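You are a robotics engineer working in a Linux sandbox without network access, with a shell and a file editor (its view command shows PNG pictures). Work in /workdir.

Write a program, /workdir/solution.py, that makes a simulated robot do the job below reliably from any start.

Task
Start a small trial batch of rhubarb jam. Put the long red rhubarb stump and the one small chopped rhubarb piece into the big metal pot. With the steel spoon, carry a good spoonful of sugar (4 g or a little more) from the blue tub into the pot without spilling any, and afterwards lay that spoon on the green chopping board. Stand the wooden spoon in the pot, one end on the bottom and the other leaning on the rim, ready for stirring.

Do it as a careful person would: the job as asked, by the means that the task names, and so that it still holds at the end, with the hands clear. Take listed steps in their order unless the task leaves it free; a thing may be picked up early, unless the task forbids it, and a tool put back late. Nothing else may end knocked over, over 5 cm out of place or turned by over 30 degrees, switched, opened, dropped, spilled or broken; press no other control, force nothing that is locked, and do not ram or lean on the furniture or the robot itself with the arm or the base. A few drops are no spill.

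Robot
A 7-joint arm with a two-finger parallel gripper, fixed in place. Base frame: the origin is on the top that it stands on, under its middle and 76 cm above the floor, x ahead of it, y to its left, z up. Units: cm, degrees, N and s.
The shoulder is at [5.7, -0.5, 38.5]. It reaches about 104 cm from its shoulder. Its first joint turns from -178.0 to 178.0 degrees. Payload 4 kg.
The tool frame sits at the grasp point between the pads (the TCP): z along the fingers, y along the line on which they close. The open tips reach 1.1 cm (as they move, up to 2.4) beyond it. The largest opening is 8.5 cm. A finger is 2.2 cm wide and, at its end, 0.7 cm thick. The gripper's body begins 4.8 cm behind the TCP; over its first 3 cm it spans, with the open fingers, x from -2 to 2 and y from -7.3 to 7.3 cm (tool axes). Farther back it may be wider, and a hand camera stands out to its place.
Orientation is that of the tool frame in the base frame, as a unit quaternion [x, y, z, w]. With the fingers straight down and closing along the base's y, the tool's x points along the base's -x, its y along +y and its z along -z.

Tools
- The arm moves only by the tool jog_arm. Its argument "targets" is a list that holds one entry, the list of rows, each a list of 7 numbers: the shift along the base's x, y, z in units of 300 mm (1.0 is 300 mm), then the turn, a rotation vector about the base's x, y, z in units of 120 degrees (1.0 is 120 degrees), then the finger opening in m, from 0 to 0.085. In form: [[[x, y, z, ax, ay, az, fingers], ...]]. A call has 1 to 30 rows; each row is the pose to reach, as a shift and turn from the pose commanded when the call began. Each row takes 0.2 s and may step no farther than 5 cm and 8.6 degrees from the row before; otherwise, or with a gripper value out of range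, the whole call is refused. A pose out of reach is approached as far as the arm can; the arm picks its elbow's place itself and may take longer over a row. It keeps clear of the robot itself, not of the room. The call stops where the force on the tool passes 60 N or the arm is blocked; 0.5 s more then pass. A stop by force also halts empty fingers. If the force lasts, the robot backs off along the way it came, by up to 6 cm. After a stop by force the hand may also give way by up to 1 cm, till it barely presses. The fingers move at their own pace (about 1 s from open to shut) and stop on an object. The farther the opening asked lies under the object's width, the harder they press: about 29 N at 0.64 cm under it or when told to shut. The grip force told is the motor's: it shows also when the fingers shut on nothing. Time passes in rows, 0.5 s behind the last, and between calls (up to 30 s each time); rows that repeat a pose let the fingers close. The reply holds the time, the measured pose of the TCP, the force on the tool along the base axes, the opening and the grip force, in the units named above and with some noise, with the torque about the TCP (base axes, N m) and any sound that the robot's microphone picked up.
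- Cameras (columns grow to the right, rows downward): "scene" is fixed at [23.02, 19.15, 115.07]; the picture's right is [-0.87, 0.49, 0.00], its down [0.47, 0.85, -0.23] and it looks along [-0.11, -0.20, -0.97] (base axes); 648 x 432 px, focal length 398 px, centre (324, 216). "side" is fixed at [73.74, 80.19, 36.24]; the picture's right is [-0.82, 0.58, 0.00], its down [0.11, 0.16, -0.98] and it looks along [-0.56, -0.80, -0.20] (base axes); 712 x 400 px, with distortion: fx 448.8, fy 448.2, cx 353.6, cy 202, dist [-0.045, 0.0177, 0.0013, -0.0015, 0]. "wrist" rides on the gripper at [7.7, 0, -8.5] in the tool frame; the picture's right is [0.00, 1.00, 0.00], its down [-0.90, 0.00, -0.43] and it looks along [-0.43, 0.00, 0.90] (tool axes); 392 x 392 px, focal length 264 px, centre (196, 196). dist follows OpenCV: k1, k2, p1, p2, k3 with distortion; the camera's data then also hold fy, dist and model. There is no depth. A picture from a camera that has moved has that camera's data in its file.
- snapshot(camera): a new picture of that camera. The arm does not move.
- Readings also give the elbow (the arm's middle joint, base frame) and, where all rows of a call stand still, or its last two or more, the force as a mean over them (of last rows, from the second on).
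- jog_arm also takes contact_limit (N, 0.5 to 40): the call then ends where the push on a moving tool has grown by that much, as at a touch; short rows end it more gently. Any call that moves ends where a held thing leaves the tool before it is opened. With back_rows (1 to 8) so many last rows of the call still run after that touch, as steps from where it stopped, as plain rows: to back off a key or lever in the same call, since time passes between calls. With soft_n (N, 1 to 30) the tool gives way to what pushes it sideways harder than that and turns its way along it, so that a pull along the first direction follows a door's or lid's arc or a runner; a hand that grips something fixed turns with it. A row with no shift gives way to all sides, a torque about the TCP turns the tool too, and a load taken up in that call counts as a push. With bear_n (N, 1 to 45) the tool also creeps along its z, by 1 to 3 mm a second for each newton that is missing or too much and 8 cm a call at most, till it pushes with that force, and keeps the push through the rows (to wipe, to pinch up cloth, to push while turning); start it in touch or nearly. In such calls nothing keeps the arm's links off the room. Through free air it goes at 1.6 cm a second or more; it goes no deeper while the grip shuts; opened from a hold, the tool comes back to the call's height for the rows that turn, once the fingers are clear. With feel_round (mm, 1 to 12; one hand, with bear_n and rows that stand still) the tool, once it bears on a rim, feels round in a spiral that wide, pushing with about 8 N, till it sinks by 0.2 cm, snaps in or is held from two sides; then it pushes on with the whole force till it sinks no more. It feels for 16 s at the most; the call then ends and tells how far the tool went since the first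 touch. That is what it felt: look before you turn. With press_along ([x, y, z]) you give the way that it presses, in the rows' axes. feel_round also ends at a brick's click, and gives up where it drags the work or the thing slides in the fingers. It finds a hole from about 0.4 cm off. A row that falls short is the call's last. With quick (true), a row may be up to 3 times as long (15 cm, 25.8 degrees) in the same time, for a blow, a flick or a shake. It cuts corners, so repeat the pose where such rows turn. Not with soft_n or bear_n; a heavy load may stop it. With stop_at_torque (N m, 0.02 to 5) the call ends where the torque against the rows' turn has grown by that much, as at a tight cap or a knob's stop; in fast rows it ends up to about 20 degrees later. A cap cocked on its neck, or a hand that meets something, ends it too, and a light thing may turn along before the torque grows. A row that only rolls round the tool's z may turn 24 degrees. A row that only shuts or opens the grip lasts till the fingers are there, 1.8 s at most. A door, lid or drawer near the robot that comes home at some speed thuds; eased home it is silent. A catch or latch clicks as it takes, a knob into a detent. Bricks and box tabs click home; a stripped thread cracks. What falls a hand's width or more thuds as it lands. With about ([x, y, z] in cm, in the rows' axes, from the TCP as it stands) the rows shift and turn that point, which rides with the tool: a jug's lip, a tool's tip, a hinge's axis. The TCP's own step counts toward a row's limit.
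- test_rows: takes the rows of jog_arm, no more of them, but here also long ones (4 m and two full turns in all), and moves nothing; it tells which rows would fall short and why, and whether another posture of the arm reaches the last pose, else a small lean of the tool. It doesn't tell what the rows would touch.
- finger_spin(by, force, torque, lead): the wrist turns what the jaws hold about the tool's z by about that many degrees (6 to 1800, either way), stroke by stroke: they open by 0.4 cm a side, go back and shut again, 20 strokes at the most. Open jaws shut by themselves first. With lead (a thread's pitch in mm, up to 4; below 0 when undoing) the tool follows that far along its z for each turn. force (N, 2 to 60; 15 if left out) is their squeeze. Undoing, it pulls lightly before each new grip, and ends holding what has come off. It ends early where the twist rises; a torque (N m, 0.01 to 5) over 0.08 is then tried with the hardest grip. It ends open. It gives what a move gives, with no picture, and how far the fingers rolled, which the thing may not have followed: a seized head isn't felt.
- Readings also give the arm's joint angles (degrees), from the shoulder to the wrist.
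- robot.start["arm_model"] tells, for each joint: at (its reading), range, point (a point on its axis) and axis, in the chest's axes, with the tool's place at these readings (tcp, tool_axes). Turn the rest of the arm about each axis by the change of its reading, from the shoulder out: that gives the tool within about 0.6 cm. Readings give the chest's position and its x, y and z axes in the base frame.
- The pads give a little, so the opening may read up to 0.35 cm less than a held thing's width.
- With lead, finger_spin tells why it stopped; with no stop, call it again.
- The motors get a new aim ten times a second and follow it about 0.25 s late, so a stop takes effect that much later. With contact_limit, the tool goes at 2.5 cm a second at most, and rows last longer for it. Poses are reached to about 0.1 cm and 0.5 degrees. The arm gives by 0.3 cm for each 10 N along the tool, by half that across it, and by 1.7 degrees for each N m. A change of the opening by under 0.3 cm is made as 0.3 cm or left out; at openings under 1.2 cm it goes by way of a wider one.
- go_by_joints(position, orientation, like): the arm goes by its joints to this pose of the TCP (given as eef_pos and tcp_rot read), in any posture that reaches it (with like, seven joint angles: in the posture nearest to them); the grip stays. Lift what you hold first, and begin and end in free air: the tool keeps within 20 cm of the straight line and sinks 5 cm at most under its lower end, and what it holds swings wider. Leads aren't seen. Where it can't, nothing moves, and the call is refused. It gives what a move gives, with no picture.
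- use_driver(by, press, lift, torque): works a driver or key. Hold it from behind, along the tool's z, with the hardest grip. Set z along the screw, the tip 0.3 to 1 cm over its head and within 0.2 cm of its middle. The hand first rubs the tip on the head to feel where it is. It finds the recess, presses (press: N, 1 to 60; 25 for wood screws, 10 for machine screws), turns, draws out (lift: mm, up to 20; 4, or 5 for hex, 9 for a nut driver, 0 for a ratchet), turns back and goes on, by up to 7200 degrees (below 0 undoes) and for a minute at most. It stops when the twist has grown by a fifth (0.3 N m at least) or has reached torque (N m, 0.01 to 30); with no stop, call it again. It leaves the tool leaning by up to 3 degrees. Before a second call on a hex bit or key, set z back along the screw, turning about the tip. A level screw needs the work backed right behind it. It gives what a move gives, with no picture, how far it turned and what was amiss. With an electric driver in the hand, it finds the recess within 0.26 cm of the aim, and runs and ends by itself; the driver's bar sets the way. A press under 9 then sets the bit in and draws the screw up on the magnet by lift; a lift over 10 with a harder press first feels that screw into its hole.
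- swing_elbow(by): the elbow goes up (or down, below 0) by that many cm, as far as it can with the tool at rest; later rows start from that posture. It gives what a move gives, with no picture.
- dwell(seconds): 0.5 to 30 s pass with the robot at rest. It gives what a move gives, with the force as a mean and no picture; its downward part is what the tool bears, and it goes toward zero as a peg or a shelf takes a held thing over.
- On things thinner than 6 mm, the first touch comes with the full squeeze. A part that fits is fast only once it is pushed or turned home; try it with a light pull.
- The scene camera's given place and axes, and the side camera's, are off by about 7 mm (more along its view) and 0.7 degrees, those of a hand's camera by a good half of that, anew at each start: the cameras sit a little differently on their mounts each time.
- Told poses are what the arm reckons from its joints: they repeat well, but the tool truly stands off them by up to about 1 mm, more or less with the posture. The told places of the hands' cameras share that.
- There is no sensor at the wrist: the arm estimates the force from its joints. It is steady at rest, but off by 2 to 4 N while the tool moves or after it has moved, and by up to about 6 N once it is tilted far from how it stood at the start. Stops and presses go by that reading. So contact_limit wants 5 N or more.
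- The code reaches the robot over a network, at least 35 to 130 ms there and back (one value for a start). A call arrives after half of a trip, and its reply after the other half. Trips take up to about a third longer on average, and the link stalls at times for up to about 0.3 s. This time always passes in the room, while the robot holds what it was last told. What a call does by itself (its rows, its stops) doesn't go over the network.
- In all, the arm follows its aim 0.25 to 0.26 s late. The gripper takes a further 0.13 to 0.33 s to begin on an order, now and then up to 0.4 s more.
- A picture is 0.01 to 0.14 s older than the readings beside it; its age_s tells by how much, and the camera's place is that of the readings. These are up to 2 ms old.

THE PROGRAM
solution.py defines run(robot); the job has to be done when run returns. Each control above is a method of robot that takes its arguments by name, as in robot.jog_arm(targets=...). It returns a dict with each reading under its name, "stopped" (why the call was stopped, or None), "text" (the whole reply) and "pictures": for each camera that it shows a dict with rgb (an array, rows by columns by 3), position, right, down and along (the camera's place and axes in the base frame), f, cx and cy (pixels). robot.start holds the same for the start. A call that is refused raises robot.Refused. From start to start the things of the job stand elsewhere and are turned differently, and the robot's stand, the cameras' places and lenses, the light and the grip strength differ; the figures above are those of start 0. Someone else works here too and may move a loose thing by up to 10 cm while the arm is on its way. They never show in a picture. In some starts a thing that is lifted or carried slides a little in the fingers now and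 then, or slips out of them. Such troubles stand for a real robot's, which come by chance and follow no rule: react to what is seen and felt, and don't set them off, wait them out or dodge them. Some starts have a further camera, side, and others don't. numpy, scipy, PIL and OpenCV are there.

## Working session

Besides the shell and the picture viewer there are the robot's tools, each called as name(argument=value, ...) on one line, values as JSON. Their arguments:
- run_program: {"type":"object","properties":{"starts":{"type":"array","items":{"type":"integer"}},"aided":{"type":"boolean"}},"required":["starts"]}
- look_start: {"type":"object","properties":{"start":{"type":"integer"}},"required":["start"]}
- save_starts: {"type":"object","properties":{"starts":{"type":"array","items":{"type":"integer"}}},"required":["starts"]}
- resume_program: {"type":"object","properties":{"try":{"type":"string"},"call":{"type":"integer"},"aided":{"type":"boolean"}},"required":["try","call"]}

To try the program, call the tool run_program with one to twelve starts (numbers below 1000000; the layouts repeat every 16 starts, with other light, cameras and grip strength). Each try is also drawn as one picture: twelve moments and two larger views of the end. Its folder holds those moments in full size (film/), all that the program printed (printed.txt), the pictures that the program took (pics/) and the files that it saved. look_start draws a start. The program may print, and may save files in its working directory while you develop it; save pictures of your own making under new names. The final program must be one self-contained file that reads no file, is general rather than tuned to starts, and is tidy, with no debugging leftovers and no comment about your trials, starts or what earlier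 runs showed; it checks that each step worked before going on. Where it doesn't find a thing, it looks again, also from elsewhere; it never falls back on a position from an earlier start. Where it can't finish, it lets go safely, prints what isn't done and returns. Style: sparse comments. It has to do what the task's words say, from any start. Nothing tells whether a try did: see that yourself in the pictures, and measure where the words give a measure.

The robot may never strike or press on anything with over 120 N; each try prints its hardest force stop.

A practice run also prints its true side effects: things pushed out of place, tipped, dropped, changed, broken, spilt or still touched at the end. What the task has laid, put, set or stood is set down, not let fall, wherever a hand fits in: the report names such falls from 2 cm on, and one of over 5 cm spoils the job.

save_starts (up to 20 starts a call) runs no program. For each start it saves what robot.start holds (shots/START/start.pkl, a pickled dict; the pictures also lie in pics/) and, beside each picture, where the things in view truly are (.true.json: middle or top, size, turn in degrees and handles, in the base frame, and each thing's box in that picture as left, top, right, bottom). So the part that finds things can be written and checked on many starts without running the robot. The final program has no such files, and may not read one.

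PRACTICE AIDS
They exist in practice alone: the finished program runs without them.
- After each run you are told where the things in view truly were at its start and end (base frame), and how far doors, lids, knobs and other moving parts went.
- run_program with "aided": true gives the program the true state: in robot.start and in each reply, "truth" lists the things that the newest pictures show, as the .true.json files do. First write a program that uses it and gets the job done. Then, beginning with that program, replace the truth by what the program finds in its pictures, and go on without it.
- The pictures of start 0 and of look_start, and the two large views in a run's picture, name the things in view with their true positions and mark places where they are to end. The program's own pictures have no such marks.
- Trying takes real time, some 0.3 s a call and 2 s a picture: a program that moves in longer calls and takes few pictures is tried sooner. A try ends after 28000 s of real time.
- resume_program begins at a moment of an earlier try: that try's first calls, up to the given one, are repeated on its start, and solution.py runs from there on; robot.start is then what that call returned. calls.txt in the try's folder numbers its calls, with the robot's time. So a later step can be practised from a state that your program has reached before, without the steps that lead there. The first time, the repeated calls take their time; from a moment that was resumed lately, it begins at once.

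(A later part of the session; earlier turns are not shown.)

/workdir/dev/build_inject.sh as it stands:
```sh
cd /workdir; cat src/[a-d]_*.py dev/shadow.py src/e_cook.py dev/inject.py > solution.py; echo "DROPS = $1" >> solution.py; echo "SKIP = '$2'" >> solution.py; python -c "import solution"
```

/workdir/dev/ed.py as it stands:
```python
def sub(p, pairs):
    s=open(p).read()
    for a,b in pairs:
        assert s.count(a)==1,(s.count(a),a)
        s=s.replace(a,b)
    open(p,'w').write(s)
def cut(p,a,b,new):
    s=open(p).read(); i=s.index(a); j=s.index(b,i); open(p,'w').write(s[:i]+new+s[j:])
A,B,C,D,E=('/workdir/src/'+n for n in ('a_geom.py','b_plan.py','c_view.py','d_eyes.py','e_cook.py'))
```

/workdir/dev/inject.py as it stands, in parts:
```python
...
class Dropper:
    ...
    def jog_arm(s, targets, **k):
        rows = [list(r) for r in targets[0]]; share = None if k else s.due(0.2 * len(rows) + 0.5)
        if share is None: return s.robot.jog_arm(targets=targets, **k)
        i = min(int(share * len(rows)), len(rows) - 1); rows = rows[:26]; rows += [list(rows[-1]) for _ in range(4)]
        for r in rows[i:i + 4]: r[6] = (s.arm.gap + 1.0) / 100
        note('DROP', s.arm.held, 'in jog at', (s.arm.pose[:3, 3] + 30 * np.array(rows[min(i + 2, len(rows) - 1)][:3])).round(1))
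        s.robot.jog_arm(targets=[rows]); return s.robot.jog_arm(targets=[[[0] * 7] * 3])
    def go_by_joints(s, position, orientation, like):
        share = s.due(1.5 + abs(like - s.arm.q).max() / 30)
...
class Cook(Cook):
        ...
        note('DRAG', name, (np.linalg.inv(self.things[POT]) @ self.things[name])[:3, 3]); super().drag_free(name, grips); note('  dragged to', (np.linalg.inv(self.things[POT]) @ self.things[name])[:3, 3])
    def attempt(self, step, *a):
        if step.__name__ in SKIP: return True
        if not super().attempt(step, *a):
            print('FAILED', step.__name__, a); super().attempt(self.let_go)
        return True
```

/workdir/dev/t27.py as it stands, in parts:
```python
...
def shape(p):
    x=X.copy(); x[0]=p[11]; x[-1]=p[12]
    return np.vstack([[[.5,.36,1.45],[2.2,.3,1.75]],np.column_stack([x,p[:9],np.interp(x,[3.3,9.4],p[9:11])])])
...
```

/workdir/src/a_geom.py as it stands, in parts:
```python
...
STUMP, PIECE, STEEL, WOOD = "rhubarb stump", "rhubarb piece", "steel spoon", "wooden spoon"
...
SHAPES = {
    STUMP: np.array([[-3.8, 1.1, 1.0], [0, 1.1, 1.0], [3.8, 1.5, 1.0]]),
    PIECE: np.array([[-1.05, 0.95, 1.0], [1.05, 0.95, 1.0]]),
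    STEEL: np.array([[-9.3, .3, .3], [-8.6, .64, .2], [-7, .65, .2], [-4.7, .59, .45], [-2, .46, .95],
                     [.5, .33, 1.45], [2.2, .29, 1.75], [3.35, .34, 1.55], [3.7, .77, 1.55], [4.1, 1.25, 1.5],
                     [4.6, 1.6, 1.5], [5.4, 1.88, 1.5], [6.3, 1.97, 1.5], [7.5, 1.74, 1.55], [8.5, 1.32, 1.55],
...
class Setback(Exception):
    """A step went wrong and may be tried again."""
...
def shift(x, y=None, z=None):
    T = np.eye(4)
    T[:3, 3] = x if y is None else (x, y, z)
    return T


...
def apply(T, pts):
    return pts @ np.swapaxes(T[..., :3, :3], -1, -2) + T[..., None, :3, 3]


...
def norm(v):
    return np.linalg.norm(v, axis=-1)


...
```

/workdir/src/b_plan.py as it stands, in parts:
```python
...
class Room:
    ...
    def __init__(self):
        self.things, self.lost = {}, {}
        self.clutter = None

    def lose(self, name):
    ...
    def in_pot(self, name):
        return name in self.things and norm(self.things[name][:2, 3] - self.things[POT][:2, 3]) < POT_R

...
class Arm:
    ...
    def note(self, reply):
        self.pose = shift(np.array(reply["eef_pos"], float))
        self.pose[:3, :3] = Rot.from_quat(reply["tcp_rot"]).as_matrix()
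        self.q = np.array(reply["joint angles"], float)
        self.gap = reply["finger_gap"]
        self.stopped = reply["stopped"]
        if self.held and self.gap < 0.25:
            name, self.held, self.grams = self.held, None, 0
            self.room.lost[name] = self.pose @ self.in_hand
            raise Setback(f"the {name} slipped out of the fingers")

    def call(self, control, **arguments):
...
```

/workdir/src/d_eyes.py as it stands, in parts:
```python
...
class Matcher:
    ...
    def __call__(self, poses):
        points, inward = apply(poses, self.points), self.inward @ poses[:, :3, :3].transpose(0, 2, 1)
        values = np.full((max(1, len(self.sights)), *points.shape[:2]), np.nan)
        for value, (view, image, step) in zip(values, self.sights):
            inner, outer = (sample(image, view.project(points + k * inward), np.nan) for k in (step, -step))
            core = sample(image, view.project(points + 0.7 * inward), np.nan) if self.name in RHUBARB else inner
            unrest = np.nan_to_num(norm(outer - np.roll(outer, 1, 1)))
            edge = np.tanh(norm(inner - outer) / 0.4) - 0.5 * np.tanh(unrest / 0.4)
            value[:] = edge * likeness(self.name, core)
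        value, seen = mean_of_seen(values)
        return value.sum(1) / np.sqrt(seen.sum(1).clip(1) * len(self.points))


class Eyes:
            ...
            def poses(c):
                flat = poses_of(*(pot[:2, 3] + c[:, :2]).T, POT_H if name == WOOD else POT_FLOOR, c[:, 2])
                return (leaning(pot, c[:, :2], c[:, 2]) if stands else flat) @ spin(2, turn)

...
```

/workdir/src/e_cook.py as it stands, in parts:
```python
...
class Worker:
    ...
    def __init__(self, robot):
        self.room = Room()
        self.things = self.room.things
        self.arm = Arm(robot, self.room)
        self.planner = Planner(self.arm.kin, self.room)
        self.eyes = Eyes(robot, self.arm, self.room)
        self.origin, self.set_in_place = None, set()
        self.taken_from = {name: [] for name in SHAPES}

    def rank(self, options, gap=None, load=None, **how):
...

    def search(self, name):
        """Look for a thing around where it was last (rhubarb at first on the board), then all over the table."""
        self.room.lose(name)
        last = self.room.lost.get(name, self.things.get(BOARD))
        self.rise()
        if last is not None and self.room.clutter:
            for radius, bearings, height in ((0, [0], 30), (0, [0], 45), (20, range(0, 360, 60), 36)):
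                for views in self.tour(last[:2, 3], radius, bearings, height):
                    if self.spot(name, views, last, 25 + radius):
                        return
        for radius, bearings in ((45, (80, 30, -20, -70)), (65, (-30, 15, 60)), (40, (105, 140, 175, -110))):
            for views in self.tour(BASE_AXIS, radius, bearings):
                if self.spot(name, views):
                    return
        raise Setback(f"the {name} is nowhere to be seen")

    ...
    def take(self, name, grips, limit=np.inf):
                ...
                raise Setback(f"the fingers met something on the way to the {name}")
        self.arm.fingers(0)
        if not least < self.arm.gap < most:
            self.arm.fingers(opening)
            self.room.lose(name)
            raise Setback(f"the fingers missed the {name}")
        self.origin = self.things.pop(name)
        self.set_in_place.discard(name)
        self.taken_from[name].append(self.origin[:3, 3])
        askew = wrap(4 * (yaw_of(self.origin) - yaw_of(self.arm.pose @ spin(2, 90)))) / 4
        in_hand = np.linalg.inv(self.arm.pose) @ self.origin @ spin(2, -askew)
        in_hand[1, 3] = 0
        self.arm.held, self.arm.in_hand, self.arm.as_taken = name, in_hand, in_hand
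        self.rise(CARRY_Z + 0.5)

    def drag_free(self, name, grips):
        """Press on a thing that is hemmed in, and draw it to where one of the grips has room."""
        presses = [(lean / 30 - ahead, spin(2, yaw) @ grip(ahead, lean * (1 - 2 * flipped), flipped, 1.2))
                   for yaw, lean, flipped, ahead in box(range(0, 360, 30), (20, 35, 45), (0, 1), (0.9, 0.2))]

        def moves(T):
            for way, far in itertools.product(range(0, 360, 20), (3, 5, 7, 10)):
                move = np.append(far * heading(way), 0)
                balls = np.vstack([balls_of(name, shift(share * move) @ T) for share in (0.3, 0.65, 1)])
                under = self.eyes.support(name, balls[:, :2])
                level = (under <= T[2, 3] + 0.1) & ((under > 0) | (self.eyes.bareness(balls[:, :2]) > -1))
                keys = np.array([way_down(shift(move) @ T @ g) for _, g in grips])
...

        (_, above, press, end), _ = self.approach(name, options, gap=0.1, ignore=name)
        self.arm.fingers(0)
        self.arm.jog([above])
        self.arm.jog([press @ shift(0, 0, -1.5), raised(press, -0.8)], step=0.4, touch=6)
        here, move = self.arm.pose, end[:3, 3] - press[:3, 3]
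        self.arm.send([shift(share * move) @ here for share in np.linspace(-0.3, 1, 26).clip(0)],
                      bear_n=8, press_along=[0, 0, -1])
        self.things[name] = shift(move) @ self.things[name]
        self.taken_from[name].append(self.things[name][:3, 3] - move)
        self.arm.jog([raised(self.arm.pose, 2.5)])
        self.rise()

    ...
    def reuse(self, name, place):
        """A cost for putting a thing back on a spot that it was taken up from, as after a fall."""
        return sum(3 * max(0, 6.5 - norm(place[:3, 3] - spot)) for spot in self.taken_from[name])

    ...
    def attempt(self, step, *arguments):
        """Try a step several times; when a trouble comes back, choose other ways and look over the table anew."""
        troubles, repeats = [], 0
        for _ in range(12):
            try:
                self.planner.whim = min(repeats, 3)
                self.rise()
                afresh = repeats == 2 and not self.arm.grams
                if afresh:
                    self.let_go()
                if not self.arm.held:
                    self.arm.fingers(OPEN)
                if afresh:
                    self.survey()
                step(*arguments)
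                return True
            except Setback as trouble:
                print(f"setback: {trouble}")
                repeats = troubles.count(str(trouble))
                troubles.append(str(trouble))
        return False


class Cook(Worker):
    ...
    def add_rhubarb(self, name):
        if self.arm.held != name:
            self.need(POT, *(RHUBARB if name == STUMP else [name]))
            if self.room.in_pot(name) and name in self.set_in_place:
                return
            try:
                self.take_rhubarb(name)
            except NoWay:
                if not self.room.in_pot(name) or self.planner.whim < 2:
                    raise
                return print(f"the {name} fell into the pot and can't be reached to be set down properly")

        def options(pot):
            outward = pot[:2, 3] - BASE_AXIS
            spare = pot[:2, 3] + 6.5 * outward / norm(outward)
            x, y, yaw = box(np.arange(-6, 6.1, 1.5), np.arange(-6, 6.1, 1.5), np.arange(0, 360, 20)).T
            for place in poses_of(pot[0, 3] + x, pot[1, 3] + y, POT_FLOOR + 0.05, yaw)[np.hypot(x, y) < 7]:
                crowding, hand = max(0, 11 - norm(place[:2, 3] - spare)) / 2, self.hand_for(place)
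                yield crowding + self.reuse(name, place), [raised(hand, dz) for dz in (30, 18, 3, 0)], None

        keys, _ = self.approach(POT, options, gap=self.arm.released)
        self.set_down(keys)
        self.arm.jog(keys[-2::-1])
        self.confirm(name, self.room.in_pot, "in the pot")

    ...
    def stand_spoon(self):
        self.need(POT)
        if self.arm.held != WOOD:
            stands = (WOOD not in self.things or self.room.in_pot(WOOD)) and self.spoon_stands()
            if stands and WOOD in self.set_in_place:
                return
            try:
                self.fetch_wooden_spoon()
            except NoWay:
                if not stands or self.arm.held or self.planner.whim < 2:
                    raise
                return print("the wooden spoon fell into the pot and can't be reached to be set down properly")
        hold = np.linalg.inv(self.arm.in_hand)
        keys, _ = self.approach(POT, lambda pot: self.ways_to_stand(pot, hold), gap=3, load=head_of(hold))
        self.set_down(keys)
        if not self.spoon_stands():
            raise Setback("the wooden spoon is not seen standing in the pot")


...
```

```bash
cd /workdir && python - <<'X'
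exec(open('/workdir/dev/ed.py').read())
sub(D,[('''        points, inward = apply(poses, self.points), self.inward @ poses[:, :3, :3].transpose(0, 2, 1)
        values = np.full((max(1, len(self.sights)), *points.shape[:2]), np.nan)
        for value, (view, image, step) in zip(values, self.sights):
''','''        level, inward = apply(poses, self.points), self.inward @ poses[:, :3, :3].transpose(0, 2, 1)
        values = np.full((max(1, len(self.sights)), *level.shape[:2]), np.nan)
        for value, (view, image, step) in zip(values, self.sights):
            points, toward = level.copy(), view.eye - level
            if self.name == PIECE:  # a block's outline runs along its far top edges and its near bottom edges
                points[..., 2] += 0.55 * np.tanh(4 * (inward * toward).sum(-1) / toward[..., 2])
''')])
sub(A,[("[[-1.05, 0.95, 1.0], [1.05, 0.95, 1.0]]","[[-1.05, 0.95, 0.85], [1.05, 0.95, 0.85]]")])
sub(B,[("        self.clutter = None\n","        self.left_spots = {name: [] for name in SHAPES}\n        self.clutter = None\n"),
("            self.room.lost[name] = self.pose @ self.in_hand\n","            self.room.lost[name] = self.pose @ self.in_hand\n            self.room.left_spots[name].append(self.room.lost[name][:2, 3])\n")])
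sub(E,[("        self.taken_from = {name: [] for name in SHAPES}\n",""),
("        self.taken_from[name].append(self.origin[:3, 3])\n","        self.room.left_spots[name].append(self.origin[:2, 3])\n"),
("        self.things[name] = shift(move) @ self.things[name]\n        self.taken_from[name].append(self.things[name][:3, 3] - move)\n","        self.things[name] = shift(move) @ self.things[name]\n"),
('''        """A cost for putting a thing back on a spot that it was taken up from, as after a fall."""
        return sum(3 * max(0, 6.5 - norm(place[:3, 3] - spot)) for spot in self.taken_from[name])''',
'''        """A cost for putting a thing back on a spot where it fell or was taken up."""
        return sum(3 * max(0, 6.5 - norm(place[:2, 3] - spot)) for spot in self.room.left_spots[name])'''),
("(0.9, 0.2))]","(0.9, 0.5))]"),
("afresh = repeats == 2 and","afresh = repeats == 3 and"),
("repeats = troubles.count(str(trouble))\n","repeats = troubles.count(str(trouble)) + isinstance(trouble, NoWay)\n"),
("if not self.room.in_pot(name) or self.planner.whim < 2:","if not self.room.in_pot(name) or self.planner.whim < 3:"),
("self.arm.held or self.planner.whim < 2:","self.arm.held or self.planner.whim < 3:"),
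])
sub('/workdir/dev/inject.py',[('''        s.robot.jog_arm(targets=[[[0] * 7] * 3])
        return s.robot.go_by_joints(position=position, orientation=orientation, like=like)''','''        return s.robot.jog_arm(targets=[[[0] * 7] * 3])'''),
("rows = rows[:26]; rows += [list(rows[-1]) for _ in range(4)]\n","rows = rows[:26]; i = min(i, 25); rows += [list(rows[-1]) for _ in range(4)]; rows = rows[:i + 3]\n"),
("    def attempt(self, step, *a):\n","    def search(self, name):\n        self.lost_count = getattr(self, 'lost_count', 0)\n        if self.lost_count >= 2: raise Setback('given up')\n        try: super().search(name)\n        except Setback:\n            self.lost_count += 1; raise\n    def attempt(self, step, *a):\n        self.lost_count = 0\n")])
X
sh dev/build_inject.sh "{STUMP: (2, 10, 1), PIECE: (2, 10, 1), STEEL: (0.8, 9, 2), WOOD: (2, 12, 1)}" ""
```

```text
(no output)
```

run_program(starts=[58,59,60,61,62,52], aided=true)

```text
start 58: the program ran to its end; ended at 876 s after 425 calls; force stops 0; side effects: stalk end was dropped, not set down; piece was dropped, not set down; rhubarb stump was let fall 23 cm into its place; rhubarb piece was let fall 18 cm into its place; picture: runs/028_start58/film.png
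truly, at the start (base frame, cm): rhubarb stump middle [40.0, 28.3, 1.7], turned -76.0 degrees; stock pot middle [33.0, -4.0, 8.0], turned -45.0 degrees; rhubarb piece middle [32.2, 34.3, 1.6], turned -55.0 degrees; spoon middle [6.2, 27.3, 0.9], turned 128.0 degrees; sugar tub middle [18.0, -20.0, 7.3], turned -90.0 degrees; chopping board middle [32.6, 37.9, 0.4], turned -89.0 degrees; wooden spoon middle [32.0, 18.0, 0.8], turned 0.0 degrees; pot top [33.0, -4.0, 0.5], turned -45.0 degrees
truly, at the end (base frame, cm): rhubarb stump middle [29.0, -1.5, 1.1], turned -112.0 degrees; stock pot middle [33.0, -4.0, 8.0], turned -45.0 degrees; rhubarb piece middle [31.5, -6.8, 1.3], turned -60.0 degrees; spoon middle [37.1, 38.5, 1.7], turned 106.0 degrees; sugar tub middle [18.0, -20.0, 7.3], turned -90.0 degrees; chopping board middle [32.7, 37.9, 0.4], turned -89.0 degrees; wooden spoon middle [28.9, -1.7, 10.8], turned -30.0 degrees
truly, parts that move: shutter button slides from 0 (shut) to 2 (open) mm: -0 at the start, -0 to -0 on the way, -0 at the end; bucket handle turns from 0 (shut) to 251 (open) degrees: -0 at the start, -0 to -0 on the way, -0 at the end
setback: the rhubarb stump slipped out of the fingers
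setback: no clear way for the arm
setback: no clear way for the arm
setback: no clear way for the arm
the rhubarb stump fell into the pot and can't be reached to be set down properly
setback: the rhubarb piece slipped out of the fingers
setback: the steel spoon slipped out of the fingers
setback: the steel spoon slipped out of the fingers
setback: the steel spoon has slid in the fingers
setback: the steel spoon slipped out of the fingers
setback: the steel spoon has slid in the fingers
about 8.9 g of sugar on the spoon
setback: the wooden spoon slipped out of the fingers

start 59: the program ran to its end; ended at 942 s after 375 calls; force stops 0; side effects: none; picture: runs/028_start59/film.png
truly, at the start (base frame, cm): rhubarb stump middle [40.0, 23.3, 1.7], turned -76.0 degrees; stock pot middle [33.0, -9.0, 8.0], turned -45.0 degrees; rhubarb piece middle [32.2, 29.3, 1.6], turned -55.0 degrees; spoon middle [5.3, 28.3, 0.9], turned -37.0 degrees; sugar tub middle [18.0, -25.0, 7.3], turned -90.0 degrees; chopping board middle [32.6, 32.9, 0.4], turned -89.0 degrees; wooden spoon middle [32.0, 13.0, 0.8], turned 0.0 degrees; pot top [33.0, -9.0, 0.5], turned -45.0 degrees
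truly, at the end (base frame, cm): rhubarb stump middle [28.4, -11.9, 1.1], turned -160.0 degrees; stock pot middle [33.0, -9.0, 8.0], turned -45.0 degrees; rhubarb piece middle [33.3, -5.7, 1.3], turned 100.0 degrees; spoon middle [37.2, 33.1, 1.7], turned 92.0 degrees; sugar tub middle [18.0, -25.0, 7.3], turned -90.0 degrees; chopping board middle [32.6, 32.9, 0.4], turned -89.0 degrees; wooden spoon middle [31.3, -5.8, 10.3], turned -60.0 degrees; pot top [33.0, -9.0, 0.5], turned -45.0 degrees
truly, parts that move: shutter button slides from 0 (shut) to 2 (open) mm: -0 at the start, -0 to -0 on the way, -0 at the end; bucket handle turns from 0 (shut) to 251 (open) degrees: -0 at the start, -0 to -0 on the way, -0 at the end
setback: the rhubarb stump slipped out of the fingers
setback: the rhubarb stump does not stay put
setback: the rhubarb stump does not stay put
setback: the rhubarb piece slipped out of the fingers
setback: the steel spoon slipped out of the fingers
setback: the steel spoon slipped out of the fingers
about 7.6 g of sugar on the spoon
setback: the wooden spoon slipped out of the fingers

start 60: the program ran to its end; ended at 712 s after 316 calls; force stops 0; side effects: dessert spoon tipped; dessert spoon was dropped, not set down; spoon was let fall 23 cm into its place; picture: runs/028_start60/film.png
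truly, at the start (base frame, cm): rhubarb stump middle [40.0, 28.3, 1.7], turned -76.0 degrees; stock pot middle [33.0, -4.0, 8.0], turned -45.0 degrees; rhubarb piece middle [32.2, 34.3, 1.6], turned -55.0 degrees; spoon middle [9.1, 33.7, 0.9], turned 163.0 degrees; sugar tub middle [18.0, -20.0, 7.3], turned -90.0 degrees; chopping board middle [32.6, 37.9, 0.4], turned -89.0 degrees; wooden spoon middle [32.0, 18.0, 0.8], turned 0.0 degrees; pot top [33.0, -4.0, 0.5], turned -45.0 degrees
truly, at the end (base frame, cm): rhubarb stump middle [33.4, -6.8, 1.4], turned 77.0 degrees; stock pot middle [33.0, -4.0, 8.0], turned -45.0 degrees; rhubarb piece middle [27.5, -2.8, 1.3], turned -99.0 degrees; spoon middle [17.5, 8.8, 1.0], turned 109.0 degrees; sugar tub middle [18.0, -20.0, 7.3], turned -90.0 degrees; chopping board middle [32.6, 37.9, 0.4], turned -89.0 degrees; wooden spoon middle [34.4, -8.0, 10.6], turned 105.0 degrees; pot top [33.0, -4.0, 0.5], turned -45.0 degrees
truly, parts that move: shutter button slides from 0 (shut) to 2 (open) mm: -0 at the start, -0 to -0 on the way, -0 at the end
setback: the rhubarb stump slipped out of the fingers
setback: no clear way for the arm
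setback: the rhubarb piece slipped out of the fingers
setback: the steel spoon slipped out of the fingers
setback: no clear way for the arm
setback: no clear way for the arm
setback: no clear way for the arm
setback: no clear way for the arm
setback: no clear way for the arm
setback: no clear way for the arm
setback: no clear way for the arm
setback: no clear way for the arm
setback: no clear way for the arm
setback: no clear way for the arm
setback: no clear way for the arm
FAILED add_sugar ()
setback: no clear way for the arm
setback: no clear way for the arm
setback: no clear way for the arm
setback: no clear way for the arm
setback: no clear way for the arm
setback: no clear way for the arm
setback: no clear way for the arm
setback: no clear way for the arm
setback: no clear way for the arm
setback: no clear way for the arm
setback: no clear way for the arm
setback: no clear way for the arm
FAILED lay_spoon ()
setback: no clear way for the arm
setback: the wooden spoon slipped out of the fingers

start 61: the program ran to its end; ended at 570 s after 268 calls; force stops 0; side effects: stalk end was dropped, not set down; rhubarb stump was let fall 22 cm into its place; picture: runs/028_start61/film.png
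truly, at the start (base frame, cm): rhubarb stump middle [40.0, 28.3, 1.7], turned -76.0 degrees; stock pot middle [33.0, -4.0, 8.0], turned -45.0 degrees; rhubarb piece middle [32.2, 34.3, 1.6], turned -55.0 degrees; spoon middle [7.7, 35.7, 0.9], turned -128.0 degrees; sugar tub middle [18.0, -20.0, 7.3], turned -90.0 degrees; chopping board middle [32.6, 37.9, 0.4], turned -89.0 degrees; wooden spoon middle [32.0, 18.0, 0.8], turned 0.0 degrees; pot top [33.0, -4.0, 0.5], turned -45.0 degrees
truly, at the end (base frame, cm): rhubarb stump middle [35.8, -2.8, 1.0], turned -144.0 degrees; stock pot middle [33.0, -4.0, 8.0], turned -45.0 degrees; rhubarb piece middle [28.2, -3.9, 1.3], turned 2.0 degrees; spoon middle [37.3, 37.6, 1.7], turned 91.0 degrees; sugar tub middle [18.0, -20.0, 7.3], turned -90.0 degrees; chopping board middle [32.6, 37.9, 0.4], turned -89.0 degrees; wooden spoon middle [34.0, -7.8, 10.4], turned 105.0 degrees; pot top [33.0, -4.0, 0.5], turned -45.0 degrees
truly, parts that move: shutter button slides from 0 (shut) to 2 (open) mm: -0 at the start, -0 to -0 on the way, -0 at the end; bucket handle turns from 0 (shut) to 251 (open) degrees: -0 at the start, -0 to -0 on the way, -0 at the end
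setback: the rhubarb stump slipped out of the fingers
setback: the rhubarb piece slipped out of the fingers
setback: the steel spoon slipped out of the fingers
setback: the steel spoon slipped out of the fingers
about 8.0 g of sugar on the spoon
setback: the wooden spoon slipped out of the fingers

start 62: the program ran to its end; ended at 841 s after 395 calls; force stops 0; side effects: stalk end was dropped, not set down; rhubarb stump was let fall 22 cm into its place; picture: runs/028_start62/film.png
truly, at the start (base frame, cm): rhubarb stump middle [40.0, 23.3, 1.7], turned -76.0 degrees; stock pot middle [33.0, -9.0, 8.0], turned -45.0 degrees; rhubarb piece middle [32.2, 29.3, 1.6], turned -55.0 degrees; spoon middle [5.0, 39.7, 0.9], turned 177.0 degrees; sugar tub middle [18.0, -25.0, 7.3], turned -90.0 degrees; chopping board middle [32.6, 32.9, 0.4], turned -89.0 degrees; wooden spoon middle [32.0, 13.0, 0.8], turned 0.0 degrees; pot top [33.0, -9.0, 0.5], turned -45.0 degrees; rhubarb stalk middle [29.8, 58.7, 20.2], turned -89.0 degrees; rhubarb stalk middle [22.0, 62.8, 26.8], turned -81.0 degrees; rhubarb stalk middle [20.4, 60.2, 19.9], turned -140.0 degrees; rhubarb stalk middle [31.3, 67.0, 24.1], turned -28.0 degrees; rhubarb stalk middle [23.9, 58.9, 14.2], turned -85.0 degrees; rhubarb stalk middle [32.3, 66.1, 20.7], turned -71.0 degrees; rhubarb stalk middle [26.1, 67.6, 23.6], turned -17.0 degrees; rhubarb stalk middle [17.3, 64.8, 19.9], turned 171.0 degrees
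truly, at the end (base frame, cm): rhubarb stump middle [26.2, -2.6, 1.1], turned 39.0 degrees; stock pot middle [33.0, -9.0, 8.0], turned -45.0 degrees; rhubarb piece middle [28.8, -9.2, 1.3], turned 1.0 degrees; spoon middle [35.3, 32.8, 1.7], turned 94.0 degrees; sugar tub middle [18.0, -25.0, 7.3], turned -90.0 degrees; chopping board middle [33.3, 32.7, 0.4], turned -86.0 degrees; wooden spoon middle [29.0, -10.1, 10.5], turned 15.0 degrees; pot top [33.0, -9.0, 0.5], turned -45.0 degrees
truly, parts that move: shutter button slides from 0 (shut) to 2 (open) mm: -0 at the start, -0 to -0 on the way, -0 at the end; bucket handle turns from 0 (shut) to 251 (open) degrees: -0 at the start, -0 to -0 on the way, -0 at the end
setback: the rhubarb stump slipped out of the fingers
setback: no clear way for the arm
setback: no clear way for the arm
setback: no clear way for the arm
the rhubarb stump fell into the pot and can't be reached to be set down properly
setback: the rhubarb piece slipped out of the fingers
setback: the steel spoon has been moved
setback: the steel spoon slipped out of the fingers
setback: the steel spoon slipped out of the fingers
setback: the steel spoon slipped out of the fingers
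setback: the steel spoon has slid in the fingers
setback: the steel spoon has slid in the fingers
about 8.8 g of sugar on the spoon
setback: the wooden spoon slipped out of the fingers
setback: no clear way for the arm
setback: no clear way for the arm

start 52: the program ran to its end; ended at 823 s after 387 calls; force stops 0; side effects: stalk end was dropped, not set down; rhubarb stump was let fall 23 cm into its place; picture: runs/028_start52/film.png
truly, at the start (base frame, cm): rhubarb stump middle [16.7, 40.0, 1.7], turned 14.0 degrees; stock pot middle [49.0, 33.0, 8.0], turned 45.0 degrees; rhubarb piece middle [10.7, 32.2, 1.6], turned 35.0 degrees; spoon middle [22.9, 1.4, 0.9], turned -175.0 degrees; sugar tub middle [65.0, 18.0, 7.3], turned 0.0 degrees; chopping board middle [7.1, 32.6, 0.4], turned 1.0 degrees; wooden spoon middle [27.0, 32.0, 0.8], turned 90.0 degrees; pot top [49.0, 33.0, 0.5], turned 45.0 degrees; rhubarb stalk middle [-18.7, 29.8, 20.2], turned 1.0 degrees
truly, at the end (base frame, cm): rhubarb stump middle [42.1, 26.8, 1.1], turned 125.0 degrees; stock pot middle [49.0, 33.0, 8.0], turned 45.0 degrees; rhubarb piece middle [47.6, 31.7, 1.4], turned 80.0 degrees; spoon middle [7.3, 34.4, 1.7], turned 166.0 degrees; sugar tub middle [65.0, 18.0, 7.3], turned 0.0 degrees; chopping board middle [7.2, 32.6, 0.4], turned 1.0 degrees; wooden spoon middle [45.6, 36.6, 10.8], turned -45.0 degrees; pot top [49.0, 33.0, 0.5], turned 45.0 degrees
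truly, parts that move: shutter button slides from 0 (shut) to 2 (open) mm: -0 at the start, -0 to -0 on the way, -0 at the end
setback: the rhubarb stump slipped out of the fingers
setback: no clear way for the arm
setback: no clear way for the arm
setback: no clear way for the arm
the rhubarb stump fell into the pot and can't be reached to be set down properly
setback: the rhubarb piece slipped out of the fingers
setback: the steel spoon slipped out of the fingers
setback: no clear way for the arm
setback: no clear way for the arm
setback: the steel spoon slipped out of the fingers
setback: no clear way for the arm
about 5.6 g of sugar on the spoon
setback: the wooden spoon slipped out of the fingers
```

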